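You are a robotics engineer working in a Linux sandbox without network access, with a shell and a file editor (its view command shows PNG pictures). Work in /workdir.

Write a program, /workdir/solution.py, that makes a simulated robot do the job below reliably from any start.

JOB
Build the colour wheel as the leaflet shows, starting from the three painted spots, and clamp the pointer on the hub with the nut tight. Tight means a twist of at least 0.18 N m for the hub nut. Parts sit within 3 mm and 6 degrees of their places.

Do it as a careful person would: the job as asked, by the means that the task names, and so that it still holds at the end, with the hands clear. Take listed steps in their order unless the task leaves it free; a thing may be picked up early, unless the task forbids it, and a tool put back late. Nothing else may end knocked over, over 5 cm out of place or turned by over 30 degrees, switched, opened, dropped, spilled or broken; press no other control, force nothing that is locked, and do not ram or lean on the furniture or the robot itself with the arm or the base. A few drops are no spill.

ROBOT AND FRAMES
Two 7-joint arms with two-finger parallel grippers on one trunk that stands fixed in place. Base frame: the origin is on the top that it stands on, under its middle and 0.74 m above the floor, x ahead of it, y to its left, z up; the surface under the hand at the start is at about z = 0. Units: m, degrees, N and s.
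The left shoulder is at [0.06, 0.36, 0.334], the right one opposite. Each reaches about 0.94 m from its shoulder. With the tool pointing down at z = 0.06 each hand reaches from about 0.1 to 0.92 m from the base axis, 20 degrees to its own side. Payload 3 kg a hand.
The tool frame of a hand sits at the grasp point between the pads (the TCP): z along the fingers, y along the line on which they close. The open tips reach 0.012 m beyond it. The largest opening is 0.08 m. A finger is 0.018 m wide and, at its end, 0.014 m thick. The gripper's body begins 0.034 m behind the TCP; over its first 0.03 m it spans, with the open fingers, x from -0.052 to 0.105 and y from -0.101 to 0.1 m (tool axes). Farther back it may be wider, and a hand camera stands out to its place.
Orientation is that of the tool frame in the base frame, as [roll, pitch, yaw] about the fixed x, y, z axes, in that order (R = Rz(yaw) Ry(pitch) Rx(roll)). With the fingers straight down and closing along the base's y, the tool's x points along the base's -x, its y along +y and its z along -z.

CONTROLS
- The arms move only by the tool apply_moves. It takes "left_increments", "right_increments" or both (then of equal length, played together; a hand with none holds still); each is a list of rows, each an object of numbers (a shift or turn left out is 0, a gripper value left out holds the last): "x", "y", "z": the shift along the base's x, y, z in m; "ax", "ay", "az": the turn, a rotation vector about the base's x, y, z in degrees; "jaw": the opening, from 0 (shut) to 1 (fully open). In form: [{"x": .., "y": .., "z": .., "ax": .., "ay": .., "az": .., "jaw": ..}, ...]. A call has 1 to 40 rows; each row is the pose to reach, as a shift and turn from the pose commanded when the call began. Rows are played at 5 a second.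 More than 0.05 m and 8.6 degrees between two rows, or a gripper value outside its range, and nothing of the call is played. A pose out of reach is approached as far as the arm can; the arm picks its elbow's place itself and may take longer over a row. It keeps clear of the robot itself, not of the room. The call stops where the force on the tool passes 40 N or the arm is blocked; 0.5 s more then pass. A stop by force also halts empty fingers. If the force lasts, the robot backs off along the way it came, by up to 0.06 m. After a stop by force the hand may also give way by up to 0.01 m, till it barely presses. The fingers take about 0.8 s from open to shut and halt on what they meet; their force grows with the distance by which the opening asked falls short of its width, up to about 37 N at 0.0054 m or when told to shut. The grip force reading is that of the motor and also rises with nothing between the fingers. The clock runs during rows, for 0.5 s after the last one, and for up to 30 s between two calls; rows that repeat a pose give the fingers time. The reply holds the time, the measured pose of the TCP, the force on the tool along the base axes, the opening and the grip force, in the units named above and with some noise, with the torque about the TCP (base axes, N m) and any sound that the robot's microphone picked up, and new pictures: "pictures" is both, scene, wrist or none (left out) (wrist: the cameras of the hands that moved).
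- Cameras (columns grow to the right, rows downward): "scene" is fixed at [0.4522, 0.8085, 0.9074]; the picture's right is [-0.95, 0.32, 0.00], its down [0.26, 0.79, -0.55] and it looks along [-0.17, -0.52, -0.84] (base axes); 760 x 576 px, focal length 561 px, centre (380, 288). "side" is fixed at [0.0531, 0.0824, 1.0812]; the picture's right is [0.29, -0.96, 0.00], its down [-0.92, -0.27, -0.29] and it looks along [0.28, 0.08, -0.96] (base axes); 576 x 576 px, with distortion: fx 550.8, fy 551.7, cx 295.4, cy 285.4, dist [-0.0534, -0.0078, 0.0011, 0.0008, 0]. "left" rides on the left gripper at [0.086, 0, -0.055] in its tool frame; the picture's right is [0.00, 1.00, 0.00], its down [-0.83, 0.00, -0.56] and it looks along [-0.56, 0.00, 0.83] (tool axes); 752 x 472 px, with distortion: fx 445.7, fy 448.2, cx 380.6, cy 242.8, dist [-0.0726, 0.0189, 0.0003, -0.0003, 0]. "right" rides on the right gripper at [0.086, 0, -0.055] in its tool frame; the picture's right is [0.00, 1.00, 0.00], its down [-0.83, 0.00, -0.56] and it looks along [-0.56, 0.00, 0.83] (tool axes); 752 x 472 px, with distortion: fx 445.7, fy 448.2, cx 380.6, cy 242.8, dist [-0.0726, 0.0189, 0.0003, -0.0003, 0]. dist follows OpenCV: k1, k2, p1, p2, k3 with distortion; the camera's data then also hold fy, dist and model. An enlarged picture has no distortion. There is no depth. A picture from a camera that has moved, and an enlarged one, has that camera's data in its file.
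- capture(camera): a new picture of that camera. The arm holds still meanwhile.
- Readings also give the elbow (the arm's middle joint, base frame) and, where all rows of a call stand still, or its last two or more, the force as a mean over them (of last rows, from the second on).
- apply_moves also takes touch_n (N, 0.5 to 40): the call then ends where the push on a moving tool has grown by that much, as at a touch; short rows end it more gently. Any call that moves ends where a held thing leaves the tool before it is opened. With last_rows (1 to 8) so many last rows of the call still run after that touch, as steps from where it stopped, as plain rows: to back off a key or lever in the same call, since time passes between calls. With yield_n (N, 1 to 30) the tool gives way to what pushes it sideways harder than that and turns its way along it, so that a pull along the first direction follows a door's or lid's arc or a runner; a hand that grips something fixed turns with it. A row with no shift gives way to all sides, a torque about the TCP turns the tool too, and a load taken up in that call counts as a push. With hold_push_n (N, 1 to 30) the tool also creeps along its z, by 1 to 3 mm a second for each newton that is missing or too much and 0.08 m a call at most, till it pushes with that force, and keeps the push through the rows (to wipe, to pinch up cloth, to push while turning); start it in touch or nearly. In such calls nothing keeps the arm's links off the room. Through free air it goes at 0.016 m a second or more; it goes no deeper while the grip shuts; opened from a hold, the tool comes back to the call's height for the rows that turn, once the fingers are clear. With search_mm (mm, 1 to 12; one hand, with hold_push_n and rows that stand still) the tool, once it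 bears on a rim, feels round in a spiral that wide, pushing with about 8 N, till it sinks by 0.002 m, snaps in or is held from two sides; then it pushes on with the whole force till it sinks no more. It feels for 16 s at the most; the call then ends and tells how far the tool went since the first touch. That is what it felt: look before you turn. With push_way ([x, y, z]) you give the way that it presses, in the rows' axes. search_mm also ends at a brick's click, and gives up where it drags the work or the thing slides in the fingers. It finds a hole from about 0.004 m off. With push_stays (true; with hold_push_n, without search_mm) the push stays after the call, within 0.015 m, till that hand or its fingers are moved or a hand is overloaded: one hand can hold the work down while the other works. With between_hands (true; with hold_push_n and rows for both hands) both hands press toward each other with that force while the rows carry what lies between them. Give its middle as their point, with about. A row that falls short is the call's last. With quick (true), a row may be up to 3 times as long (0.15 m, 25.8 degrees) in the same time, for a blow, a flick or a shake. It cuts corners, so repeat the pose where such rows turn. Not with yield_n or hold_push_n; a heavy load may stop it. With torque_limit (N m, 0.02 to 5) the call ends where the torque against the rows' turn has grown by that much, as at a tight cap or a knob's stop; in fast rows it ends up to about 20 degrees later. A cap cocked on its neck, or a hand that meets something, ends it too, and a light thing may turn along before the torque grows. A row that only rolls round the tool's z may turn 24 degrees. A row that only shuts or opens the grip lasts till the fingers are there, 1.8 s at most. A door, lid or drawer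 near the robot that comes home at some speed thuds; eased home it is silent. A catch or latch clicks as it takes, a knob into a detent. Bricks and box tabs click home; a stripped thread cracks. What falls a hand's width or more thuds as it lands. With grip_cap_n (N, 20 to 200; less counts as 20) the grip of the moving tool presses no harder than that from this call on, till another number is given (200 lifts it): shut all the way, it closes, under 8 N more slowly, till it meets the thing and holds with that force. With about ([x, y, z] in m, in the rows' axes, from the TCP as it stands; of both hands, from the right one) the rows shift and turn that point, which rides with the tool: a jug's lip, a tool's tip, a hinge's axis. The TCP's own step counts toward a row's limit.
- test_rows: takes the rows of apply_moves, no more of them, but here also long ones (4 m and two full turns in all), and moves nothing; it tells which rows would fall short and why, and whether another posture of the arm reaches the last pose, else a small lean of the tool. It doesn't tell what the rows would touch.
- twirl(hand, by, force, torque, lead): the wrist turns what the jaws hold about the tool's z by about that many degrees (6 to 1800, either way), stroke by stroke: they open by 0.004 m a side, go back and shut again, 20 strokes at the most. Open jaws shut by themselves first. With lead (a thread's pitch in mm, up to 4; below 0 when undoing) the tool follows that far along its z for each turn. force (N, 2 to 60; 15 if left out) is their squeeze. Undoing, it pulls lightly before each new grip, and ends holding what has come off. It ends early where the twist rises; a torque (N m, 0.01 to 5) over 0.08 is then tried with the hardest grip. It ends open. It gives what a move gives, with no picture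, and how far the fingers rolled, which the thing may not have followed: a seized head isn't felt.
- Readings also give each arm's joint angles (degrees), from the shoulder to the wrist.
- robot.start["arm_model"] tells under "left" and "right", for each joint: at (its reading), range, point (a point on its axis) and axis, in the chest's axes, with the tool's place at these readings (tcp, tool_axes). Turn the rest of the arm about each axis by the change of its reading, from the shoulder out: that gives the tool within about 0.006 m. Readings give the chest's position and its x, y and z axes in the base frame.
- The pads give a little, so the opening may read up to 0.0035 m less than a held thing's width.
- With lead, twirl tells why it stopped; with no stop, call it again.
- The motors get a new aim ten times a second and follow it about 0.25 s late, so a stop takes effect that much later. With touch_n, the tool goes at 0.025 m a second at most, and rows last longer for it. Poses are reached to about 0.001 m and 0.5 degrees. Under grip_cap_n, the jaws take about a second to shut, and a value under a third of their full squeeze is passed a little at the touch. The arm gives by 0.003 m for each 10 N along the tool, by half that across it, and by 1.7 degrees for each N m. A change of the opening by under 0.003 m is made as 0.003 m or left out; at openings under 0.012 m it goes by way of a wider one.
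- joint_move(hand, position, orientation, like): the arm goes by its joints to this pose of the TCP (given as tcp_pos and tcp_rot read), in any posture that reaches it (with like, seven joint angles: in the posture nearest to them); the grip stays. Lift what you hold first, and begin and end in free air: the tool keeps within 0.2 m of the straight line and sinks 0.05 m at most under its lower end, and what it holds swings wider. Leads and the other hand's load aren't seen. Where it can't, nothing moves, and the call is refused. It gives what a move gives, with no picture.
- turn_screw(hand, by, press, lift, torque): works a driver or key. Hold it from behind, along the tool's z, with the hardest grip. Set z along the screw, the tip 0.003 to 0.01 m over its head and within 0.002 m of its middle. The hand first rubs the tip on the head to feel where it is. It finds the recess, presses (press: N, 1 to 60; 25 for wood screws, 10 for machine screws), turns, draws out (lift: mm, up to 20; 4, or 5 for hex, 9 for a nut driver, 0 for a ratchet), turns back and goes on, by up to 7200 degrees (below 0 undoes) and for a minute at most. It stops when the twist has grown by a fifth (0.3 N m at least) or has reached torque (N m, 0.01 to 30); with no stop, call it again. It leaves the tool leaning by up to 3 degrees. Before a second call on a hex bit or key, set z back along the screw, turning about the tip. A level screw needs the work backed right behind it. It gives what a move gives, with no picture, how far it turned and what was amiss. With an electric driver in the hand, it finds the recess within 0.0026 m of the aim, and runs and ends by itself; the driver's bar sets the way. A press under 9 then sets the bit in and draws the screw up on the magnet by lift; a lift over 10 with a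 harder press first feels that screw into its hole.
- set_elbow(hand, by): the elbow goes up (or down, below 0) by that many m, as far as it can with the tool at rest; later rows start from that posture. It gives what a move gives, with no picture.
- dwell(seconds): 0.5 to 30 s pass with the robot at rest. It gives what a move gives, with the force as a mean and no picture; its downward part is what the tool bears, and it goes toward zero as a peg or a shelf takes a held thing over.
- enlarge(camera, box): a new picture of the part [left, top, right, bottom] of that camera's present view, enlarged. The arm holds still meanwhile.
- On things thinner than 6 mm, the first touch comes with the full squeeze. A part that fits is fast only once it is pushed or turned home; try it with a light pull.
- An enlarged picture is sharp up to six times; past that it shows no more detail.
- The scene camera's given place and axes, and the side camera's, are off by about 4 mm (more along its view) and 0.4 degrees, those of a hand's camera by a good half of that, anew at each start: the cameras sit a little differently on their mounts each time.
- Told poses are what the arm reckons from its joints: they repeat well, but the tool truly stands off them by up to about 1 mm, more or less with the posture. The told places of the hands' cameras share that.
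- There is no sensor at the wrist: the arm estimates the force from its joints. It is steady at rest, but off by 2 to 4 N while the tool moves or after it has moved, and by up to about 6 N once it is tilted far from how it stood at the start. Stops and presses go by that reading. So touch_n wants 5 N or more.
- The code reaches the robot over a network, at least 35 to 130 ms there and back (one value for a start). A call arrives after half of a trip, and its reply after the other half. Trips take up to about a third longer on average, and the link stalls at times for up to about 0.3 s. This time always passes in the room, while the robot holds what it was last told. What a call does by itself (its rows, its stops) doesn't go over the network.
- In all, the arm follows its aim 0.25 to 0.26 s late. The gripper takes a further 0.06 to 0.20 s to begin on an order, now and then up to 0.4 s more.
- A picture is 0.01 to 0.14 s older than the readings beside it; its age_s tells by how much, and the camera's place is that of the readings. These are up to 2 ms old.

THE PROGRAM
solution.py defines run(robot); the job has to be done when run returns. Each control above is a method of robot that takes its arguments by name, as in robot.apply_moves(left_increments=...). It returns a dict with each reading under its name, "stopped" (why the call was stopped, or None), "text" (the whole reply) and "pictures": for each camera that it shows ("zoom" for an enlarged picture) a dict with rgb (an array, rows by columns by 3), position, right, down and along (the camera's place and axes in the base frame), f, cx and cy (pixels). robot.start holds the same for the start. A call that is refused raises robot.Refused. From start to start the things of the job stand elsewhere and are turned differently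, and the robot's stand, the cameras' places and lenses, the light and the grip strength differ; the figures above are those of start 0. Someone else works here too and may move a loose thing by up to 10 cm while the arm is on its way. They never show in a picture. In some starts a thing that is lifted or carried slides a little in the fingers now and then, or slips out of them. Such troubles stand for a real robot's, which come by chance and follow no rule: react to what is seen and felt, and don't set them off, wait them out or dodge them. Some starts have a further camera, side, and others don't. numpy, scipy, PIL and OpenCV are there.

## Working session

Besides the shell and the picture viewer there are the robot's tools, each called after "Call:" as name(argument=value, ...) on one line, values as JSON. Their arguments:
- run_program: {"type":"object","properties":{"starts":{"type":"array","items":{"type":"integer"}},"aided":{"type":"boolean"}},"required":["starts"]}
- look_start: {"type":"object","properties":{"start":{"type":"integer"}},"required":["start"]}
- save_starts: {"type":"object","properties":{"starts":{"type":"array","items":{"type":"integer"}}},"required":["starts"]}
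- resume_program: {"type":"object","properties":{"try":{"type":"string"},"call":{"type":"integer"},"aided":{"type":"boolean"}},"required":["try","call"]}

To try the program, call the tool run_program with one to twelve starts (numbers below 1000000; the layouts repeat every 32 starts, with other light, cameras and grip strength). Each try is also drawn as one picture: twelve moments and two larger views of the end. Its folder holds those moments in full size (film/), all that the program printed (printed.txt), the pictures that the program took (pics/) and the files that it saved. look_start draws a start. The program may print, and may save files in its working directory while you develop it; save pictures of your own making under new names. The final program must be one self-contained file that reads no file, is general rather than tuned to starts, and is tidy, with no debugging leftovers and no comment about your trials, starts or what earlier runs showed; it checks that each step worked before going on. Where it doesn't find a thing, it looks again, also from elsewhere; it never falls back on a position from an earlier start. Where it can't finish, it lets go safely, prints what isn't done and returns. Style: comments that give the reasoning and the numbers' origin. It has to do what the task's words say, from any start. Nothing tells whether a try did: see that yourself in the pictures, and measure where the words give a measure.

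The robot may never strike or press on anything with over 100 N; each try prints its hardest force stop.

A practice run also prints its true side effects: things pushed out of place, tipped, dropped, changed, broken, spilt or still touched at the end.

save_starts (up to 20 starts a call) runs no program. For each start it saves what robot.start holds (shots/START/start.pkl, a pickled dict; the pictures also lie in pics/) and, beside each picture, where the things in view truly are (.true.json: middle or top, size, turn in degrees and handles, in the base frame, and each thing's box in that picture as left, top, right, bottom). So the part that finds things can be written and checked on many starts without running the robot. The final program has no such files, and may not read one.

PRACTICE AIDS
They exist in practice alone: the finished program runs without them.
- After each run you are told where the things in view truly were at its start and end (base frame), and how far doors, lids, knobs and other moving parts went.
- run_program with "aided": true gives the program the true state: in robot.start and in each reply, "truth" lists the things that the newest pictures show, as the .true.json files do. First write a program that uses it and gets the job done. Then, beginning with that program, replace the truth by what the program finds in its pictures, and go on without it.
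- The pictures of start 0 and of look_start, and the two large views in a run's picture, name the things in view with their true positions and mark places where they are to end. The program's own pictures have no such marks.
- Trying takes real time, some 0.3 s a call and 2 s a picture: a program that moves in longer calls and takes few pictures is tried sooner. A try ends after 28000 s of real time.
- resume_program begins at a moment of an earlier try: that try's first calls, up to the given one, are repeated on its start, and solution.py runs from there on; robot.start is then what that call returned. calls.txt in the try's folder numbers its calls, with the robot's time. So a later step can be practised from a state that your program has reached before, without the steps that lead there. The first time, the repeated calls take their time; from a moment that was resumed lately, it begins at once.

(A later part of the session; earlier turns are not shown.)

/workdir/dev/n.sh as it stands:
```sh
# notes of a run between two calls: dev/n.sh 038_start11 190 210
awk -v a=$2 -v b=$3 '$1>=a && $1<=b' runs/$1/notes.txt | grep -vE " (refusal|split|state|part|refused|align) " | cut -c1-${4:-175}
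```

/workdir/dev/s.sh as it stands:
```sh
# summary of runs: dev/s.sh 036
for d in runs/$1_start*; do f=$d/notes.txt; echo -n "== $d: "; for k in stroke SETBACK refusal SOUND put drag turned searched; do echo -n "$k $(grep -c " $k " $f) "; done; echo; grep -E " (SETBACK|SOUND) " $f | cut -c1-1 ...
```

Call:
run_program(starts=[29,19,0,1,6,10,13,20,61,34,37,47], aided=true)

```text
start 29: the program ran to its end; ended at 1050 s after 664 calls; force stops 1, the hardest at 59 N; side effects: none; picture: runs/040_start29/film.png
truly, at the start (base frame, m): colour wheel disc middle [0.355, 0.2, 0.028], turned -90.0 degrees; primrose tint tile middle [0.294, -0.231, 0.011], turned -106.0 degrees; peach tint tile middle [0.432, -0.11, 0.011], turned -85.0 degrees; rose tint tile middle [0.395, 0.615, 0.011], turned 121.0 degrees; lilac tint tile middle [0.327, -0.084, 0.011], turned -93.0 degrees; sky tint tile middle [0.371, -0.218, 0.011], turned 53.0 degrees; mint tint tile middle [0.238, 0.407, 0.011], turned -165.0 degrees; yellow hue tile middle [0.18, 0.481, 0.01], turned -144.0 degrees; yellow orange hue tile middle [0.271, 0.484, 0.011], turned -8.0 degrees; orange hue tile middle [0.525, -0.174, 0.01], turned -148.0 degrees; red orange hue tile middle [0.315, 0.589, 0.011], turned -90.0 degrees; red hue tile middle [0.411, 0.001, 0.011], turned 23.0 degrees; red violet hue tile middle [0.395, 0.405, 0.011], turned -90.0 degrees; violet hue tile middle [0.256, -0.083, 0.011], turned -154.0 degrees; blue violet hue tile middle [0.374, 0.502, 0.011], turned -94.0 degrees; blue hue tile middle [0.209, -0.223, 0.011], turned 22.0 degrees
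truly, at the end (base frame, m): colour wheel disc middle [0.356, 0.201, 0.028], turned -109.0 degrees; primrose tint tile middle [0.398, 0.187, 0.02], turned -109.0 degrees; peach tint tile middle [0.364, 0.157, 0.02], turned -169.0 degrees; rose tint tile middle [0.322, 0.171, 0.02], turned 131.0 degrees; lilac tint tile middle [0.313, 0.216, 0.02], turned 72.0 degrees; sky tint tile middle [0.347, 0.245, 0.02], turned 11.0 degrees; mint tint tile middle [0.389, 0.23, 0.02], turned -49.0 degrees; yellow hue tile middle [0.457, 0.167, 0.02], turned -109.0 degrees; yellow orange hue tile middle [0.426, 0.121, 0.02], turned -139.0 degrees; orange hue tile middle [0.376, 0.096, 0.02], turned -169.0 degrees; red orange hue tile middle [0.321, 0.1, 0.02], turned 161.0 degrees; red hue tile middle [0.275, 0.131, 0.02], turned 131.0 degrees; red violet hue tile middle [0.251, 0.181, 0.02], turned 101.0 degrees; violet hue tile middle [0.254, 0.236, 0.02], turned 71.0 degrees; blue violet hue tile middle [0.285, 0.282, 0.02], turned 41.0 degrees; blue hue tile middle [0.335, 0.307, 0.02], turned 11.0 degrees
real 1336 cpu 105 pictures 116 seated 20 tight True grip 37.8

start 19: the program ran to its end; ended at 1076 s after 657 calls; force stops 0; side effects: none; picture: runs/040_start19/film.png
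truly, at the start (base frame, m): colour wheel disc middle [0.33, 0.28, 0.028], turned -88.0 degrees; primrose tint tile middle [0.302, -0.11, 0.011], turned -88.0 degrees; peach tint tile middle [0.466, -0.044, 0.011], turned -168.0 degrees; rose tint tile middle [0.361, 0.578, 0.011], turned -88.0 degrees; lilac tint tile middle [0.219, -0.021, 0.011], turned -88.0 degrees; sky tint tile middle [0.296, 0.096, 0.011], turned -8.0 degrees; mint tint tile middle [0.284, 0.484, 0.011], turned -88.0 degrees; yellow hue tile middle [0.232, 0.474, 0.011], turned -91.0 degrees; yellow orange hue tile middle [0.281, 0.576, 0.011], turned -88.0 degrees; orange hue tile middle [0.299, -0.018, 0.011], turned -88.0 degrees; red orange hue tile middle [0.298, 0.694, 0.011], turned 157.0 degrees; red hue tile middle [0.376, 0.076, 0.011], turned -88.0 degrees; red violet hue tile middle [0.364, 0.486, 0.011], turned -88.0 degrees; violet hue tile middle [0.367, -0.038, 0.011], turned -4.0 degrees; blue violet hue tile middle [0.201, 0.573, 0.011], turned -88.0 degrees; blue hue tile middle [0.203, -0.107, 0.011], turned 148.0 degrees
truly, at the end (base frame, m): colour wheel disc middle [0.331, 0.278, 0.028], turned -107.0 degrees; primrose tint tile middle [0.375, 0.265, 0.02], turned -107.0 degrees; peach tint tile middle [0.342, 0.235, 0.02], turned -167.0 degrees; rose tint tile middle [0.299, 0.248, 0.02], turned 133.0 degrees; lilac tint tile middle [0.289, 0.291, 0.02], turned 73.0 degrees; sky tint tile middle [0.322, 0.322, 0.02], turned 13.0 degrees; mint tint tile middle [0.365, 0.308, 0.02], turned -47.0 degrees; yellow hue tile middle [0.434, 0.247, 0.02], turned -107.0 degrees; yellow orange hue tile middle [0.404, 0.199, 0.02], turned -137.0 degrees; orange hue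 tile middle [0.355, 0.174, 0.02], turned -167.0 degrees; red orange hue tile middle [0.301, 0.176, 0.02], turned 163.0 degrees; red hue tile middle [0.253, 0.205, 0.02], turned 133.0 degrees; red violet hue tile middle [0.227, 0.254, 0.02], turned 103.0 degrees; violet hue tile middle [0.23, 0.309, 0.02], turned 73.0 degrees; blue violet hue tile middle [0.259, 0.356, 0.02], turned 43.0 degrees; blue hue tile middle [0.307, 0.382, 0.02], turned 13.0 degrees
real 1355 cpu 102 pictures 110 seated 20 tight True grip 30.0

start 0: the program ran to its end; ended at 1016 s after 656 calls; force stops 1, the hardest at 40 N; side effects: none; picture: runs/040_start0/film.png
truly, at the start (base frame, m): colour wheel disc middle [0.355, 0.2, 0.028], turned -90.0 degrees; primrose tint tile middle [0.423, -0.235, 0.011], turned -173.0 degrees; peach tint tile middle [0.395, -0.097, 0.011], turned -90.0 degrees; rose tint tile middle [0.395, 0.497, 0.011], turned -90.0 degrees; lilac tint tile middle [0.504, -0.14, 0.011], turned -131.0 degrees; sky tint tile middle [0.462, 0.014, 0.011], turned -12.0 degrees; mint tint tile middle [0.315, 0.405, 0.011], turned -90.0 degrees; yellow hue tile middle [0.247, 0.394, 0.011], turned 87.0 degrees; yellow orange hue tile middle [0.315, 0.497, 0.011], turned -90.0 degrees; orange hue tile middle [0.315, -0.097, 0.011], turned -90.0 degrees; red orange hue tile middle [0.315, 0.589, 0.011], turned -90.0 degrees; red hue tile middle [0.378, -0.016, 0.011], turned -92.0 degrees; red violet hue tile middle [0.395, 0.405, 0.011], turned -90.0 degrees; violet hue tile middle [0.422, -0.165, 0.011], turned -2.0 degrees; blue violet hue tile middle [0.235, 0.497, 0.011], turned -90.0 degrees; blue hue tile middle [0.208, -0.161,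 0.011], turned -134.0 degrees
truly, at the end (base frame, m): colour wheel disc middle [0.355, 0.201, 0.028], turned -90.0 degrees; primrose tint tile middle [0.4, 0.2, 0.02], turned -90.0 degrees; peach tint tile middle [0.377, 0.162, 0.02], turned -150.0 degrees; rose tint tile middle [0.333, 0.162, 0.02], turned 150.0 degrees; lilac tint tile middle [0.311, 0.201, 0.02], turned 90.0 degrees; sky tint tile middle [0.333, 0.24, 0.02], turned 30.0 degrees; mint tint tile middle [0.378, 0.239, 0.02], turned -30.0 degrees; yellow hue tile middle [0.462, 0.201, 0.02], turned -90.0 degrees; yellow orange hue tile middle [0.448, 0.147, 0.02], turned -120.0 degrees; orange hue tile middle [0.409, 0.108, 0.02], turned -150.0 degrees; red orange hue tile middle [0.355, 0.094, 0.02], turned -180.0 degrees; red hue tile middle [0.302, 0.108, 0.02], turned 150.0 degrees; red violet hue tile middle [0.263, 0.148, 0.02], turned 120.0 degrees; violet hue tile middle [0.248, 0.201, 0.02], turned 90.0 degrees; blue violet hue tile middle [0.263, 0.254, 0.02], turned 60.0 degrees; blue hue tile middle [0.302, 0.294, 0.02], turned 30.0 degrees
real 1288 cpu 110 pictures 116 seated 20 tight True grip 37.7

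start 1: the program ran to its end; ended at 1248 s after 729 calls; force stops 0; side effects: none; picture: runs/040_start1/film.png
truly, at the start (base frame, m): colour wheel disc middle [0.355, 0.3, 0.028], turned -90.0 degrees; primrose tint tile middle [0.325, -0.148, 0.01], turned 75.0 degrees; peach tint tile middle [0.395, 0.003, 0.011], turned -90.0 degrees; rose tint tile middle [0.406, 0.627, 0.011], turned 151.0 degrees; lilac tint tile middle [0.206, -0.007, 0.011], turned -94.0 degrees; sky tint tile middle [0.363, 0.071, 0.011], turned -4.0 degrees; mint tint tile middle [0.376, 0.482, 0.011], turned 177.0 degrees; yellow hue tile middle [0.179, 0.503, 0.009], turned -5.0 degrees; yellow orange hue tile middle [0.285, 0.492, 0.011], turned 173.0 degrees; orange hue tile middle [0.315, 0.003, 0.011], turned -90.0 degrees; red orange hue tile middle [0.315, 0.689, 0.011], turned -90.0 degrees; red hue tile middle [0.471, -0.008, 0.011], turned -167.0 degrees; red violet hue tile middle [0.495, 0.728, 0.011], turned -18.0 degrees; violet hue tile middle [0.395, -0.089, 0.011], turned -90.0 degrees; blue violet hue tile middle [0.194, 0.591, 0.011], turned 130.0 degrees; blue hue tile middle [0.213, -0.128, 0.011], turned 96.0 degrees
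truly, at the end (base frame, m): colour wheel disc middle [0.355, 0.3, 0.028], turned -90.0 degrees; primrose tint tile middle [0.4, 0.3, 0.02], turned -90.0 degrees; peach tint tile middle [0.377, 0.261, 0.02], turned -150.0 degrees; rose tint tile middle [0.332, 0.262, 0.02], turned 150.0 degrees; lilac tint tile middle [0.31, 0.3, 0.02], turned 90.0 degrees; sky tint tile middle [0.332, 0.339, 0.02], turned 30.0 degrees; mint tint tile middle [0.378, 0.338, 0.02], turned -30.0 degrees; yellow hue tile middle [0.462, 0.299, 0.02], turned -90.0 degrees; yellow orange hue tile middle [0.447, 0.246, 0.02], turned -120.0 degrees; orange hue tile middle [0.409, 0.207, 0.02], turned -150.0 degrees; red orange hue tile middle [0.355, 0.193, 0.02], turned 180.0 degrees; red hue tile middle [0.301, 0.208, 0.02], turned 150.0 degrees; red violet hue tile middle [0.262, 0.247, 0.02], turned 120.0 degrees; violet hue tile middle [0.248, 0.301, 0.02], turned 90.0 degrees; blue violet hue tile middle [0.262, 0.354, 0.02], turned 60.0 degrees; blue hue tile middle [0.302, 0.393, 0.02], turned 30.0 degrees
real 1518 cpu 164 pictures 137 seated 20 tight True grip 43.7

start 6: the program ran to its end; ended at 1008 s after 647 calls; force stops 0; side effects: none; picture: runs/040_start6/film.png
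truly, at the start (base frame, m): colour wheel disc middle [0.355, 0.3, 0.028], turned -90.0 degrees; primrose tint tile middle [0.315, -0.089, 0.011], turned -90.0 degrees; peach tint tile middle [0.527, -0.015, 0.009], turned 101.0 degrees; rose tint tile middle [0.395, 0.597, 0.011], turned -90.0 degrees; lilac tint tile middle [0.381, -0.072, 0.011], turned -108.0 degrees; sky tint tile middle [0.315, 0.095, 0.011], turned -90.0 degrees; mint tint tile middle [0.318, 0.495, 0.011], turned 125.0 degrees; yellow hue tile middle [0.229, 0.497, 0.011], turned -58.0 degrees; yellow orange hue tile middle [0.318, 0.61, 0.011], turned 153.0 degrees; orange hue tile middle [0.487, -0.114, 0.011], turned -56.0 degrees; red orange hue tile middle [0.33, 0.73, 0.011], turned 143.0 degrees; red hue tile middle [0.395, 0.095, 0.011], turned -90.0 degrees; red violet hue tile middle [0.395, 0.505, 0.011], turned -90.0 degrees; violet hue tile middle [0.449, -0.022, 0.011], turned -88.0 degrees; blue violet hue tile middle [0.235, 0.597, 0.011], turned -90.0 degrees; blue hue tile middle [0.216, -0.125, 0.011], turned -67.0 degrees
truly, at the end (base frame, m): colour wheel disc middle [0.359, 0.298, 0.028], turned -81.0 degrees; primrose tint tile middle [0.403, 0.305, 0.02], turned -80.0 degrees; peach tint tile middle [0.388, 0.264, 0.02], turned -141.0 degrees; rose tint tile middle [0.343, 0.256, 0.02], turned 159.0 degrees; lilac tint tile middle [0.315, 0.291, 0.02], turned 99.0 degrees; sky tint tile middle [0.331, 0.333, 0.02], turned 40.0 degrees; mint tint tile middle [0.374, 0.34, 0.02], turned -21.0 degrees; yellow hue tile middle [0.464, 0.315, 0.02], turned -81.0 degrees; yellow orange hue tile middle [0.459, 0.26, 0.02], turned -111.0 degrees; orange hue tile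 middle [0.426, 0.215, 0.02], turned -141.0 degrees; red orange hue tile middle [0.377, 0.193, 0.02], turned -171.0 degrees; red hue tile middle [0.321, 0.198, 0.02], turned 159.0 degrees; red violet hue tile middle [0.276, 0.231, 0.02], turned 130.0 degrees; violet hue tile middle [0.254, 0.281, 0.02], turned 99.0 degrees; blue violet hue tile middle [0.259, 0.336, 0.02], turned 69.0 degrees; blue hue tile middle [0.292, 0.382, 0.02], turned 39.0 degrees
real 1334 cpu 96 pictures 108 seated 20 tight True grip 40.0

start 10: the program ran to its end; ended at 973 s after 629 calls; force stops 0; side effects: none; picture: runs/040_start10/film.png
truly, at the start (base frame, m): colour wheel disc middle [0.355, 0.2, 0.028], turned -90.0 degrees; primrose tint tile middle [0.332, -0.236, 0.011], turned -103.0 degrees; peach tint tile middle [0.517, -0.141, 0.011], turned -78.0 degrees; rose tint tile middle [0.395, 0.497, 0.011], turned -90.0 degrees; lilac tint tile middle [0.224, -0.106, 0.011], turned 32.0 degrees; sky tint tile middle [0.475, -0.015, 0.011], turned 144.0 degrees; mint tint tile middle [0.315, 0.405, 0.011], turned -90.0 degrees; yellow hue tile middle [0.235, 0.405, 0.011], turned -90.0 degrees; yellow orange hue tile middle [0.315, 0.497, 0.011], turned -90.0 degrees; orange hue tile middle [0.365, -0.093, 0.011], turned 176.0 degrees; red orange hue tile middle [0.315, 0.589, 0.011], turned -90.0 degrees; red hue tile middle [0.328, -0.016, 0.011], turned -8.0 degrees; red violet hue tile middle [0.395, 0.405, 0.011], turned -90.0 degrees; violet hue tile middle [0.452, -0.221, 0.011], turned -157.0 degrees; blue violet hue tile middle [0.235, 0.497, 0.011], turned -90.0 degrees; blue hue tile middle [0.185, -0.249, 0.01], turned -165.0 degrees
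truly, at the end (base frame, m): colour wheel disc middle [0.354, 0.204, 0.028], turned -109.0 degrees; primrose tint tile middle [0.396, 0.19, 0.02], turned -109.0 degrees; peach tint tile middle [0.363, 0.161, 0.02], turned -169.0 degrees; rose tint tile middle [0.321, 0.175, 0.02], turned 131.0 degrees; lilac tint tile middle [0.313, 0.219, 0.02], turned 71.0 degrees; sky tint tile middle [0.346, 0.248, 0.02], turned 11.0 degrees; mint tint tile middle [0.388, 0.233, 0.02], turned -50.0 degrees; yellow hue tile middle [0.455, 0.169, 0.02], turned -109.0 degrees; yellow orange hue tile middle [0.424, 0.124, 0.02], turned -139.0 degrees; orange hue tile middle [0.375, 0.099, 0.02], turned -169.0 degrees; red orange hue tile middle [0.319, 0.103, 0.02], turned 161.0 degrees; red hue tile middle [0.274, 0.134, 0.02], turned 131.0 degrees; red violet hue tile middle [0.249, 0.184, 0.02], turned 101.0 degrees; violet hue tile middle [0.254, 0.24, 0.02], turned 71.0 degrees; blue violet hue tile middle [0.284, 0.286, 0.02], turned 41.0 degrees; blue hue tile middle [0.334, 0.31, 0.02], turned 11.0 degrees
real 1294 cpu 94 pictures 109 seated 20 tight True grip 25.8

start 13: the program ran to its end; ended at 1050 s after 643 calls; force stops 0; side effects: none; picture: runs/040_start13/film.png
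truly, at the start (base frame, m): colour wheel disc middle [0.355, 0.2, 0.028], turned -90.0 degrees; primrose tint tile middle [0.207, -0.237, 0.011], turned 33.0 degrees; peach tint tile middle [0.418, -0.162, 0.011], turned -152.0 degrees; rose tint tile middle [0.395, 0.497, 0.011], turned -90.0 degrees; lilac tint tile middle [0.178, -0.106, 0.009], turned -95.0 degrees; sky tint tile middle [0.315, -0.005, 0.011], turned -90.0 degrees; mint tint tile middle [0.184, 0.596, 0.009], turned 89.0 degrees; yellow hue tile middle [0.235, 0.405, 0.011], turned -90.0 degrees; yellow orange hue tile middle [0.5, 0.609, 0.011], turned 168.0 degrees; orange hue tile middle [0.306, -0.12, 0.011], turned 4.0 degrees; red orange hue tile middle [0.315, 0.589, 0.011], turned -90.0 degrees; red hue tile middle [0.395, -0.005, 0.011], turned -90.0 degrees; red violet hue tile middle [0.395, 0.405, 0.011], turned -90.0 degrees; violet hue tile middle [0.501, -0.133, 0.011], turned 175.0 degrees; blue violet hue tile middle [0.235, 0.497, 0.011], turned -90.0 degrees; blue hue tile middle [0.377, -0.248, 0.009], turned 1.0 degrees
truly, at the end (base frame, m): colour wheel disc middle [0.356, 0.202, 0.028], turned -90.0 degrees; primrose tint tile middle [0.401, 0.202, 0.02], turned -90.0 degrees; peach tint tile middle [0.379, 0.164, 0.02], turned -150.0 degrees; rose tint tile middle [0.334, 0.164, 0.02], turned 150.0 degrees; lilac tint tile middle [0.312, 0.202, 0.02], turned 89.0 degrees; sky tint tile middle [0.334, 0.241, 0.02], turned 30.0 degrees; mint tint tile middle [0.379, 0.241, 0.02], turned -30.0 degrees; yellow hue tile middle [0.463, 0.201, 0.02], turned -90.0 degrees; yellow orange hue tile middle [0.449, 0.148, 0.02], turned -120.0 degrees; orange hue tile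 middle [0.41, 0.109, 0.02], turned -150.0 degrees; red orange hue tile middle [0.356, 0.095, 0.02], turned 180.0 degrees; red hue tile middle [0.302, 0.11, 0.02], turned 150.0 degrees; red violet hue tile middle [0.263, 0.148, 0.02], turned 120.0 degrees; violet hue tile middle [0.249, 0.203, 0.02], turned 90.0 degrees; blue violet hue tile middle [0.264, 0.256, 0.02], turned 60.0 degrees; blue hue tile middle [0.303, 0.295, 0.02], turned 30.0 degrees
real 1320 cpu 106 pictures 110 seated 20 tight True grip 27.9

start 20: the program ran to its end; ended at 1132 s after 717 calls; force stops 0; side effects: none; picture: runs/040_start20/film.png
truly, at the start (base frame, m): colour wheel disc middle [0.305, 0.3, 0.028], turned -90.0 degrees; primrose tint tile middle [0.265, -0.089, 0.011], turned -90.0 degrees; peach tint tile middle [0.362, 0.072, 0.011], turned 154.0 degrees; rose tint tile middle [0.363, 0.573, 0.011], turned 19.0 degrees; lilac tint tile middle [0.142, 0.024, 0.011], turned -122.0 degrees; sky tint tile middle [0.367, -0.137, 0.011], turned 64.0 degrees; mint tint tile middle [0.281, 0.502, 0.011], turned -152.0 degrees; yellow hue tile middle [0.167, 0.499, 0.011], turned -62.0 degrees; yellow orange hue tile middle [0.265, 0.597, 0.011], turned -90.0 degrees; orange hue tile middle [0.248, 0.03, 0.011], turned -41.0 degrees; red orange hue tile middle [0.265, 0.689, 0.011], turned -90.0 degrees; red hue tile middle [0.464, -0.053, 0.011], turned -51.0 degrees; red violet hue tile middle [0.178, 0.695, 0.011], turned 13.0 degrees; violet hue tile middle [0.351, -0.022, 0.011], turned -114.0 degrees; blue violet hue tile middle [0.338, 0.681, 0.011], turned 75.0 degrees; blue hue tile middle [0.169, -0.109, 0.011], turned -117.0 degrees
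truly, at the end (base frame, m): colour wheel disc middle [0.306, 0.3, 0.028], turned -110.0 degrees; primrose tint tile middle [0.347, 0.285, 0.02], turned -110.0 degrees; peach tint tile middle [0.313, 0.256, 0.02], turned -170.0 degrees; rose tint tile middle [0.271, 0.271, 0.02], turned 130.0 degrees; lilac tint tile middle [0.263, 0.315, 0.02], turned 70.0 degrees; sky tint tile middle [0.297, 0.343, 0.02], turned 10.0 degrees; mint tint tile middle [0.339, 0.329, 0.02], turned -50.0 degrees; yellow hue tile middle [0.406, 0.263, 0.02], turned -110.0 degrees; yellow orange hue tile middle [0.374, 0.218, 0.02], turned -140.0 degrees; orange hue tile middle [0.324, 0.195, 0.02], turned -170.0 degrees; red orange hue tile middle [0.269, 0.199, 0.02], turned 160.0 degrees; red hue tile middle [0.224, 0.231, 0.02], turned 130.0 degrees; red violet hue tile middle [0.2, 0.281, 0.02], turned 100.0 degrees; violet hue tile middle [0.205, 0.337, 0.02], turned 70.0 degrees; blue violet hue tile middle [0.237, 0.382, 0.02], turned 40.0 degrees; blue hue tile middle [0.287, 0.405, 0.02], turned 10.0 degrees
real 1421 cpu 112 pictures 112 seated 20 tight True grip 26.8

start 61: the program ran to its end; ended at 1044 s after 664 calls; force stops 1, the hardest at 66 N; side effects: none; picture: runs/040_start61/film.png
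truly, at the start (base frame, m): colour wheel disc middle [0.355, 0.2, 0.028], turned -90.0 degrees; primrose tint tile middle [0.294, -0.231, 0.011], turned -106.0 degrees; peach tint tile middle [0.432, -0.11, 0.011], turned -85.0 degrees; rose tint tile middle [0.395, 0.615, 0.011], turned 121.0 degrees; lilac tint tile middle [0.327, -0.084, 0.011], turned -93.0 degrees; sky tint tile middle [0.371, -0.218, 0.011], turned 53.0 degrees; mint tint tile middle [0.238, 0.407, 0.011], turned -165.0 degrees; yellow hue tile middle [0.18, 0.481, 0.01], turned -144.0 degrees; yellow orange hue tile middle [0.271, 0.484, 0.011], turned -8.0 degrees; orange hue tile middle [0.525, -0.174, 0.01], turned -148.0 degrees; red orange hue tile middle [0.315, 0.589, 0.011], turned -90.0 degrees; red hue tile middle [0.411, 0.001, 0.011], turned 23.0 degrees; red violet hue tile middle [0.395, 0.405, 0.011], turned -90.0 degrees; violet hue tile middle [0.256, -0.083, 0.011], turned -154.0 degrees; blue violet hue tile middle [0.374, 0.502, 0.011], turned -94.0 degrees; blue hue tile middle [0.209, -0.223, 0.011], turned 22.0 degrees
truly, at the end (base frame, m): colour wheel disc middle [0.355, 0.199, 0.028], turned -90.0 degrees; primrose tint tile middle [0.4, 0.198, 0.02], turned -90.0 degrees; peach tint tile middle [0.377, 0.16, 0.02], turned -151.0 degrees; rose tint tile middle [0.332, 0.16, 0.02], turned 150.0 degrees; lilac tint tile middle [0.31, 0.199, 0.02], turned 90.0 degrees; sky tint tile middle [0.333, 0.238, 0.02], turned 30.0 degrees; mint tint tile middle [0.377, 0.237, 0.02], turned -31.0 degrees; yellow hue tile middle [0.462, 0.198, 0.02], turned -90.0 degrees; yellow orange hue tile middle [0.447, 0.144, 0.02], turned -120.0 degrees; orange hue tile middle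 [0.407, 0.106, 0.02], turned -150.0 degrees; red orange hue tile middle [0.354, 0.091, 0.02], turned 180.0 degrees; red hue tile middle [0.301, 0.106, 0.02], turned 150.0 degrees; red violet hue tile middle [0.262, 0.145, 0.02], turned 120.0 degrees; violet hue tile middle [0.248, 0.199, 0.02], turned 89.0 degrees; blue violet hue tile middle [0.262, 0.253, 0.02], turned 60.0 degrees; blue hue tile middle [0.302, 0.292, 0.02], turned 30.0 degrees
real 1369 cpu 111 pictures 115 seated 20 tight True grip 29.9

start 34: the program ran to its end; ended at 1314 s after 762 calls; force stops 0; side effects: none; picture: runs/040_start34/film.png
truly, at the start (base frame, m): colour wheel disc middle [0.355, 0.2, 0.028], turned -90.0 degrees; primrose tint tile middle [0.295, -0.244, 0.01], turned 80.0 degrees; peach tint tile middle [0.335, -0.109, 0.011], turned 135.0 degrees; rose tint tile middle [0.455, 0.628, 0.011], turned 111.0 degrees; lilac tint tile middle [0.246, -0.108, 0.011], turned -138.0 degrees; sky tint tile middle [0.48, 0.0, 0.011], turned -120.0 degrees; mint tint tile middle [0.315, 0.405, 0.011], turned -90.0 degrees; yellow hue tile middle [0.235, 0.405, 0.011], turned -90.0 degrees; yellow orange hue tile middle [0.282, 0.498, 0.011], turned 176.0 degrees; orange hue tile middle [0.371, -0.231, 0.011], turned 53.0 degrees; red orange hue tile middle [0.301, 0.616, 0.011], turned 87.0 degrees; red hue tile middle [0.331, -0.036, 0.011], turned 172.0 degrees; red violet hue tile middle [0.395, 0.405, 0.011], turned -90.0 degrees; violet hue tile middle [0.5, -0.16, 0.011], turned 30.0 degrees; blue violet hue tile middle [0.18, 0.496, 0.009], turned -28.0 degrees; blue hue tile middle [0.184, -0.237, 0.01], turned 20.0 degrees
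truly, at the end (base frame, m): colour wheel disc middle [0.356, 0.203, 0.028], turned -91.0 degrees; primrose tint tile middle [0.4, 0.203, 0.02], turned -91.0 degrees; peach tint tile middle [0.378, 0.164, 0.02], turned -151.0 degrees; rose tint tile middle [0.333, 0.164, 0.02], turned 150.0 degrees; lilac tint tile middle [0.311, 0.203, 0.02], turned 89.0 degrees; sky tint tile middle [0.334, 0.242, 0.02], turned 29.0 degrees; mint tint tile middle [0.379, 0.241, 0.02], turned -31.0 degrees; yellow hue tile middle [0.463, 0.201, 0.02], turned -91.0 degrees; yellow orange hue tile middle [0.448, 0.149, 0.02], turned -121.0 degrees; orange hue tile middle [0.409, 0.109, 0.02], turned -151.0 degrees; red orange hue tile middle [0.355, 0.096, 0.02], turned 179.0 degrees; red hue tile middle [0.301, 0.11, 0.02], turned 149.0 degrees; red violet hue tile middle [0.262, 0.15, 0.02], turned 119.0 degrees; violet hue tile middle [0.249, 0.204, 0.02], turned 89.0 degrees; blue violet hue tile middle [0.264, 0.257, 0.02], turned 60.0 degrees; blue hue tile middle [0.303, 0.296, 0.02], turned 29.0 degrees
real 1607 cpu 224 pictures 142 seated 20 tight True grip 30.9

start 37: the program ran to its end; ended at 1151 s after 683 calls; force stops 0; side effects: none; picture: runs/040_start37/film.png
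truly, at the start (base frame, m): colour wheel disc middle [0.355, 0.3, 0.028], turned -90.0 degrees; primrose tint tile middle [0.5, -0.105, 0.011], turned 156.0 degrees; peach tint tile middle [0.358, 0.003, 0.011], turned 88.0 degrees; rose tint tile middle [0.5, 0.714, 0.011], turned 5.0 degrees; lilac tint tile middle [0.267, 0.003, 0.011], turned 159.0 degrees; sky tint tile middle [0.338, -0.092, 0.011], turned 83.0 degrees; mint tint tile middle [0.312, 0.534, 0.011], turned -62.0 degrees; yellow hue tile middle [0.228, 0.515, 0.011], turned -43.0 degrees; yellow orange hue tile middle [0.407, 0.646, 0.011], turned 158.0 degrees; orange hue tile middle [0.509, -0.015, 0.011], turned 30.0 degrees; red orange hue tile middle [0.315, 0.689, 0.011], turned -90.0 degrees; red hue tile middle [0.395, 0.095, 0.011], turned -90.0 degrees; red violet hue tile middle [0.395, 0.505, 0.011], turned -90.0 degrees; violet hue tile middle [0.405, -0.149, 0.009], turned -175.0 degrees; blue violet hue tile middle [0.21, 0.604, 0.011], turned -167.0 degrees; blue hue tile middle [0.234, -0.145, 0.01], turned -92.0 degrees
truly, at the end (base frame, m): colour wheel disc middle [0.358, 0.297, 0.028], turned -98.0 degrees; primrose tint tile middle [0.402, 0.291, 0.02], turned -99.0 degrees; peach tint tile middle [0.374, 0.255, 0.02], turned -159.0 degrees; rose tint tile middle [0.33, 0.261, 0.02], turned 141.0 degrees; lilac tint tile middle [0.314, 0.303, 0.02], turned 81.0 degrees; sky tint tile middle [0.341, 0.338, 0.02], turned 22.0 degrees; mint tint tile middle [0.386, 0.331, 0.02], turned -39.0 degrees; yellow hue tile middle [0.464, 0.281, 0.02], turned -98.0 degrees; yellow orange hue tile middle [0.441, 0.23, 0.02], turned -128.0 degrees; orange hue tile middle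 [0.397, 0.197, 0.02], turned -159.0 degrees; red orange hue tile middle [0.342, 0.191, 0.02], turned 171.0 degrees; red hue tile middle [0.291, 0.213, 0.02], turned 142.0 degrees; red violet hue tile middle [0.259, 0.258, 0.02], turned 112.0 degrees; violet hue tile middle [0.252, 0.312, 0.02], turned 81.0 degrees; blue violet hue tile middle [0.274, 0.363, 0.02], turned 51.0 degrees; blue hue tile middle [0.319, 0.396, 0.02], turned 21.0 degrees
real 1490 cpu 150 pictures 119 seated 20 tight True grip 27.7

start 47: the program ran to its end; ended at 1019 s after 638 calls; force stops 1, the hardest at 40 N; side effects: none; picture: runs/040_start47/film.png
truly, at the start (base frame, m): colour wheel disc middle [0.355, 0.2, 0.028], turned -90.0 degrees; primrose tint tile middle [0.297, -0.186, 0.011], turned -98.0 degrees; peach tint tile middle [0.383, -0.23, 0.011], turned 116.0 degrees; rose tint tile middle [0.4, 0.518, 0.011], turned -75.0 degrees; lilac tint tile middle [0.185, -0.131, 0.01], turned 4.0 degrees; sky tint tile middle [0.268, -0.023, 0.011], turned 12.0 degrees; mint tint tile middle [0.315, 0.405, 0.011], turned -90.0 degrees; yellow hue tile middle [0.211, 0.389, 0.011], turned 0.0 degrees; yellow orange hue tile middle [0.407, 0.405, 0.011], turned 169.0 degrees; orange hue tile middle [0.315, -0.097, 0.011], turned -90.0 degrees; red orange hue tile middle [0.305, 0.596, 0.011], turned -101.0 degrees; red hue tile middle [0.406, 0.004, 0.011], turned -78.0 degrees; red violet hue tile middle [0.486, 0.615, 0.011], turned -114.0 degrees; violet hue tile middle [0.476, -0.103, 0.011], turned -85.0 degrees; blue hue tile middle [0.2, -0.216, 0.011], turned -105.0 degrees; blue green hue tile middle [0.389, 0.618, 0.011], turned -132.0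 degrees
truly, at the end (base frame, m): colour wheel disc middle [0.355, 0.198, 0.028], turned -109.0 degrees; primrose tint tile middle [0.397, 0.184, 0.02], turned -109.0 degrees; peach tint tile middle [0.363, 0.154, 0.02], turned -169.0 degrees; rose tint tile middle [0.321, 0.169, 0.02], turned 131.0 degrees; lilac tint tile middle [0.314, 0.213, 0.02], turned 71.0 degrees; sky tint tile middle [0.348, 0.242, 0.02], turned 11.0 degrees; mint tint tile middle [0.389, 0.228, 0.02], turned -49.0 degrees; yellow hue tile middle [0.457, 0.163, 0.02], turned -109.0 degrees; yellow orange hue tile middle [0.425, 0.118, 0.02], turned -139.0 degrees; orange hue tile middle [0.376, 0.094, 0.02], turned -169.0 degrees; red orange hue tile middle [0.321, 0.097, 0.02], turned 161.0 degrees; red hue tile middle [0.275, 0.128, 0.02], turned 131.0 degrees; red violet hue tile middle [0.25, 0.178, 0.02], turned 101.0 degrees; violet hue tile middle [0.255, 0.234, 0.02], turned 71.0 degrees; blue violet hue tile middle [0.286, 0.279, 0.02], turned 41.0 degrees; blue hue tile middle [0.335, 0.304, 0.02], turned 11.0 degrees
real 1331 cpu 99 pictures 111 seated 20 tight True grip 23.7
```

```bash
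cd /workdir; sh dev/s.sh 040 4; grep -E "passed its limit" runs/040_start*/notes.txt | cut -c1-150
```

```text
== runs/040_start0: stroke 21 SETBACK 4 refusal 39 SOUND 0 put 0 drag 0 turned 0 searched 0 
85 187s c55 SETBACK why=stopped (left hand): the held thing left the tool; the commanded pose is now the measured one
86 188s c55 SETBACK why=a part slipped out of the fingers
222 396s c76 SETBACK why=a part slipped out of the fingers
338 569s c94 SETBACK why=a part slipped out of the fingers
== runs/040_start1: stroke 21 SETBACK 11 refusal 42 SOUND 0 put 0 drag 0 turned 0 searched 0 
109 226s c53 SETBACK why=a part slipped out of the fingers
285 518s c79 SETBACK why=a part slipped out of the fingers
381 671s c96 SETBACK why=no hand gets at the primrose
386 684s c102 SETBACK why=no hand gets at the primrose
== runs/040_start10: stroke 22 SETBACK 0 refusal 28 SOUND 0 put 1 drag 0 turned 1 searched 0 
== runs/040_start13: stroke 22 SETBACK 1 refusal 34 SOUND 0 put 2 drag 0 turned 0 searched 0 
355 619s c91 SETBACK why=the fingers did not close on the sky
== runs/040_start19: stroke 22 SETBACK 1 refusal 40 SOUND 0 put 1 drag 0 turned 1 searched 0 
47 124s c48 SETBACK why=a part slipped out of the fingers
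== runs/040_start20: stroke 22 SETBACK 0 refusal 57 SOUND 0 put 2 drag 0 turned 2 searched 0 
== runs/040_start29: stroke 21 SETBACK 2 refusal 41 SOUND 0 put 1 drag 0 turned 1 searched 0 
283 507s c79 SETBACK why=the fingers did not close on the primrose
399 682s c95 SETBACK why=the fingers did not close on the pointer
== runs/040_start34: stroke 21 SETBACK 6 refusal 41 SOUND 0 put 3 drag 0 turned 0 searched 0 
122 241s c62 SETBACK why=stopped in row 2 (left hand): the held thing left the tool; the commanded pose is now the measured one
123 242s c62 SETBACK why=a part slipped out of the fingers
148 286s c70 SETBACK why=the yellow-orange is not where it was
290 577s c136 SETBACK why=a part slipped out of the fingers
== runs/040_start37: stroke 21 SETBACK 1 refusal 37 SOUND 0 put 0 drag 0 turned 3 searched 0 
206 381s c70 SETBACK why=a part slipped out of the fingers
== runs/040_start47: stroke 22 SETBACK 0 refusal 20 SOUND 0 put 1 drag 0 turned 1 searched 0 
== runs/040_start6: stroke 21 SETBACK 0 refusal 45 SOUND 0 put 0 drag 0 turned 2 searched 0 
== runs/040_start61: stroke 22 SETBACK 3 refusal 32 SOUND 0 put 2 drag 0 turned 0 searched 0 
190 349s c70 SETBACK why=the red-orange does not sit well in the fingers
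191 350s c70 SETBACK why=a part slipped out of the fingers
396 666s c101 SETBACK why=the fingers did not close on the pointer
runs/040_start0/notes.txt:193 350s c71 stopped why=stopped in row 1 (left hand): the force on the tool passed its limit at 40 N (the readings are from
runs/040_start29/notes.txt:398 680s c95 stopped why=stopped in row 1 (left hand): the force on the tool passed its limit at 59 N (the readings are fro
runs/040_start47/notes.txt:301 525s c84 stopped why=stopped in row 3 (left hand): the force on the tool passed its limit at 40 N (the readings are fro
runs/040_start61/notes.txt:395 664s c101 stopped why=stopped in row 1 (left hand): the force on the tool passed its limit at 66 N (the readings are fr
```

```bash
cd /workdir && for s in 29 61; do n=$(grep -E "passed its limit" runs/040_start$s/notes.txt | head -1 | cut -d' ' -f1); sh dev/n.sh 040_start$s $((n-14)) $((n+14)) 190 | grep -v " check "; echo; done
```

```text
385 661s c94 held name=mint q=1.00 pose=(388.6,230.0,40.0 h41.1 s1.0) d=[0.30 -0.23 -0.36 -0.69 0.16 0.02] TRUE err [0.58 -0.10 0.48] yaw 0.1 tilt 1
385 661s c94 disc n=367 q=0.99 step=[-0.35 0.32 0.26 -0.08 0.11 -0.00]
387 664s c94 in left=-0.04 off=[-0.18 0.17 0.09 0.08 -0.00 -0.05] force=[2.70 0.10 6.80] q=[-31 26 31 149 -121 2.10 68]
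390 667s c94 disc n=593 q=0.99 step=[0.37 -0.57 0.40 -0.06 0.13 0.03]
392 671s c94 disc n=930 q=1.00 step=[0.12 -0.43 0.22 0.04 0.16 0.13]
392 671s c95 plan name=pointer arm=left cost=141.00 firm=False
395 676s c95 pick name=pointer q=0.97 pose=(475.4,480.3,20.9 h89.9 s0.0)
397 679s c95 down off=[-0.29 -0.26 -0.09 -0.17 -0.20 -0.11] q=[-23 23 2.70 141 31 25 40]
398 680s c95 stopped why=stopped in row 1 (left hand): the force on the tool passed its limit at 59 N (the readings are from after the stop); the commanded pose is now the measured one
398 680s c95 shut d=-26.00 force=[0.80 0.00 2.10]
399 682s c95 SETBACK why=the fingers did not close on the pointer
402 685s c97 disc n=940 q=1.00 step=[0.27 -0.18 0.02 0.04 0.17 -0.78]
404 690s c99 plan name=pointer arm=left cost=132.00 firm=False
409 697s c99 pick name=pointer q=0.97 pose=(479.0,478.2,20.3 h93.4 s0.0)
411 701s c99 down off=[-0.20 0.22 -0.72 -0.08 -0.20 0.23] q=[-26 23 5.10 140 37 28 37]
412 702s c99 shut d=-1.20 force=[1.60 -0.80 2.00]

381 644s c99 held name=mint q=1.00 pose=(377.5,237.1,40.8 h59.6 s0.5) d=[-0.01 0.03 -0.13 0.16 0.10 -0.06] TRUE err [0.44 -0.94 0.34] yaw -0.4 tilt 1
381 644s c99 disc n=390 q=0.97 step=[0.20 -0.22 0.42 -0.00 -0.03 -0.09]
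383 646s c99 in left=-0.48 off=[0.19 -0.06 0.44 0.15 -0.22 -0.00] force=[1.30 1.70 1.50] q=[46 18 -14 150 138 5.30 -135]
386 649s c99 disc n=613 q=1.00 step=[-0.37 -0.34 0.50 0.06 -0.00 0.06]
388 655s c99 disc n=943 q=1.00 step=[-0.69 -0.08 0.37 -0.02 0.38 0.11]
388 655s c100 plan name=pointer arm=left cost=156.00 firm=False
392 660s c101 pick name=pointer q=1.00 pose=(474.9,479.6,21.1 h89.8 s0.0)
394 663s c101 down off=[-0.33 -0.05 0.57 -0.07 0.10 -0.08] q=[-23 24 0.70 139 37 31 33]
395 664s c101 stopped why=stopped in row 1 (left hand): the force on the tool passed its limit at 66 N (the readings are from after the stop); the commanded pose is now the measured one
395 664s c101 shut d=-26.00 force=[0.10 0.60 -0.60]
396 666s c101 SETBACK why=the fingers did not close on the pointer
400 671s c102 disc n=952 q=1.00 step=[-0.96 -0.53 0.64 0.10 0.18 -0.17]
402 676s c104 plan name=pointer arm=left cost=132.00 firm=False
406 682s c104 pick name=pointer q=0.97 pose=(488.1,472.5,20.9 h95.7 s0.0)
408 685s c105 down off=[0.04 -0.18 -0.53 -0.22 -0.00 0.06] q=[-22 24 1.80 139 41 29 38]
409 686s c105 shut d=-1.00 force=[0.70 0.30 -0.50]
```

```bash
cd /workdir && sh dev/n.sh 040_start1 360 450 170 | grep -vE " (check|disc) " | head -40; cat dev/x1.py; for r in 040_start13:355 040_start29:283 039_start21:64 039_start31:242 038_start14:149 038_start23:242; do n=${r#*:}; sh dev/n.sh ${r%:*} $((n-10)) $((n+8)) 150 | grep -E " (plan|pick|shut) " | tail -5; echo; done
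```

```text
360 637s c92 in left=1.46 off=[0.28 0.05 -1.46 0.16 0.12 0.07] force=[1.70 -1.90 4.50] q=[50 63 28 70 -31 54 -128]
363 640s c92 plan name=mint arm=left cost=0.00 firm=True
368 650s c93 pick name=mint q=1.00 pose=(376.7,482.8,17.5 h-93.1 s0.0) TRUE err [0.66 0.81 0.03] yaw -0.1 tilt 0
370 654s c93 down off=[0.35 -0.13 -0.07 -0.40 0.00 -0.06] q=[-24 16 -0.90 163 -15 0.20 -13]
371 654s c93 shut d=-1.30 force=[-0.40 -0.90 0.50]
374 662s c93 held name=mint q=0.97 pose=(376.6,340.5,79.0 h60.6 s1.6) d=[-0.01 0.24 0.52 -1.13 -0.18 0.04] TRUE err [-0.20 -0.54 1.52] yaw -0.4 tilt 1
376 664s c94 held name=mint q=0.97 pose=(377.3,340.1,40.6 h60.0 s1.4) d=[0.31 -0.19 -0.61 1.54 -0.24 0.13] TRUE err [0.18 0.21 1.12] yaw -0.0 tilt 1
378 666s c94 in left=-0.27 off=[0.32 -0.26 0.27 0.06 0.01 0.01] force=[-0.70 -1.50 3.10] q=[-3.60 13 3.00 167 -13 -0.30 -198]
381 671s c96 SETBACK why=no hand gets at the primrose
386 684s c102 SETBACK why=no hand gets at the primrose
390 694s c108 SETBACK why=no hand gets at the primrose
394 704s c113 plan name=primrose arm=left cost=152.00 firm=False
397 714s c114 pick name=primrose q=0.98 pose=(400.7,301.5,27.6 h0.3 s0.0) TRUE err [0.69 0.55 1.15] yaw 0.3 tilt 0
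397 714s c114 plan name=primrose arm=right cost=0.00 firm=True
402 728s c115 pick name=primrose q=1.00 pose=(398.9,301.0,27.7 h0.5 s0.0) TRUE err [-1.10 -0.02 1.24] yaw 0.5 tilt 0
402 728s c118 SETBACK why=no hand gets at the primrose
408 746s c121 plan name=primrose arm=right cost=0.00 firm=True
413 757s c123 pick name=primrose q=1.00 pose=(399.0,301.0,27.2 h0.5 s0.0) TRUE err [-1.00 -0.05 0.70] yaw 0.5 tilt 0
413 757s c123 plan name=primrose arm=left cost=108.00 firm=True
418 768s c124 pick name=primrose q=1.00 pose=(399.7,300.5,27.5 h0.3 s0.0) TRUE err [-0.29 -0.48 1.01] yaw 0.3 tilt 0
420 772s c124 stopped why=stopped in row 6 (left hand): the force on the tool changed by as much as was asked; the commanded pose now lies on the row's line, as far along
420 772s c124 down off=[3.11 -0.04 -7.53 -0.34 0.00 -0.17] q=[22 12 -9.10 157 74 22 32]
420 772s c124 SETBACK why=the fingers did not get down over the primrose
425 780s c130 SETBACK why=no hand gets at the primrose
429 790s c136 SETBACK why=no hand gets at the primrose
433 801s c142 SETBACK why=no hand gets at the primrose
437 811s c147 plan name=primrose arm=left cost=137.00 firm=False
440 819s c148 pick name=primrose q=1.00 pose=(400.6,301.9,28.0 h0.8 s0.0) TRUE err [0.57 0.85 1.47] yaw 0.8 tilt 0
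440 819s c148 plan name=primrose arm=right cost=0.00 firm=True
445 829s c149 pick name=primrose q=1.00 pose=(398.9,301.1,27.8 h0.5 s0.0) TRUE err [-1.11 0.12 1.28] yaw 0.5 tilt 0
445 829s c152 SETBACK why=no hand gets at the primrose
def go_on(self):
    for count in (5, 6):
        while self.attempt(self.work_on, STEPS[4:count]):
            pass
Job.go_on = go_on
347 603s c90 plan name=sky arm=right cost=0.00 firm=True
351 613s c91 pick name=sky q=1.00 pose=(315.7,-4.4,17.6 h0.3 s0.0) TRUE err [0.66 0.61 0.13] yaw 0.3 tilt 0
354 618s c91 shut d=-31.00 force=[-1.30 -0.80 0.00]
361 636s c95 plan name=sky arm=left cost=0.00 firm=True

276 496s c78 plan name=primrose arm=left cost=0.00 firm=True
279 501s c79 pick name=primrose q=1.00 pose=(294.6,-230.9,17.4 h-16.2 s0.0) TRUE err [0.62 0.11 -0.11] yaw -0.2 tilt 0
282 505s c79 shut d=-31.00 force=[1.10 -1.10 0.70]
288 516s c83 plan name=primrose arm=left cost=24.00 firm=True
291 523s c84 pick name=primrose q=1.00 pose=(274.3,-151.4,17.3 h-18.1 s0.0) TRUE err [0.35 0.59 -0.21] yaw -0.1 tilt 0

56 139s c50 plan name=red arm=right cost=0.00 firm=True
60 148s c51 pick name=red q=1.00 pose=(390.3,56.3,17.4 h84.1 s0.0) TRUE err [1.34 0.33 -0.12] yaw 0.1 tilt 0
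63 153s c51 shut d=-42.00 force=[-0.30 0.00 -0.30]
69 169s c56 plan name=red arm=right cost=0.00 firm=True
72 178s c58 pick name=red q=1.00 pose=(458.3,58.9,17.8 h83.1 s0.0) TRUE err [1.28 -0.08 0.27] yaw 0.1 tilt 0

235 431s c84 plan name=blue-green arm=left cost=0.00 firm=True
238 441s c85 pick name=blue-green q=1.00 pose=(417.0,569.0,17.0 h108.7 s0.0)
241 446s c86 shut d=-42.00 force=[-1.70 -0.10 1.00]
247 459s c91 plan name=blue-green arm=left cost=24.00 firm=True
250 467s c92 pick name=blue-green q=1.00 pose=(360.9,645.6,17.1 h121.9 s0.0)

142 260s c59 plan name=green arm=right cost=0.00 firm=True
145 264s c61 pick name=green pose=(179.1,-9.2,16.1 h-53.5 s5.5)
148 270s c61 shut d=-42.00 force=[-0.80 0.60 0.00]
155 291s c66 plan name=green arm=right cost=24.00 firm=True

234 443s c80 plan name=blue-green arm=left cost=0.00 firm=True
238 453s c82 pick name=blue-green pose=(359.1,619.7,17.3 h-57.0 s0.0)
241 458s c82 shut d=-42.00 force=[0.00 0.30 0.00]
248 470s c87 plan name=blue-green arm=left cost=0.00 firm=True
```

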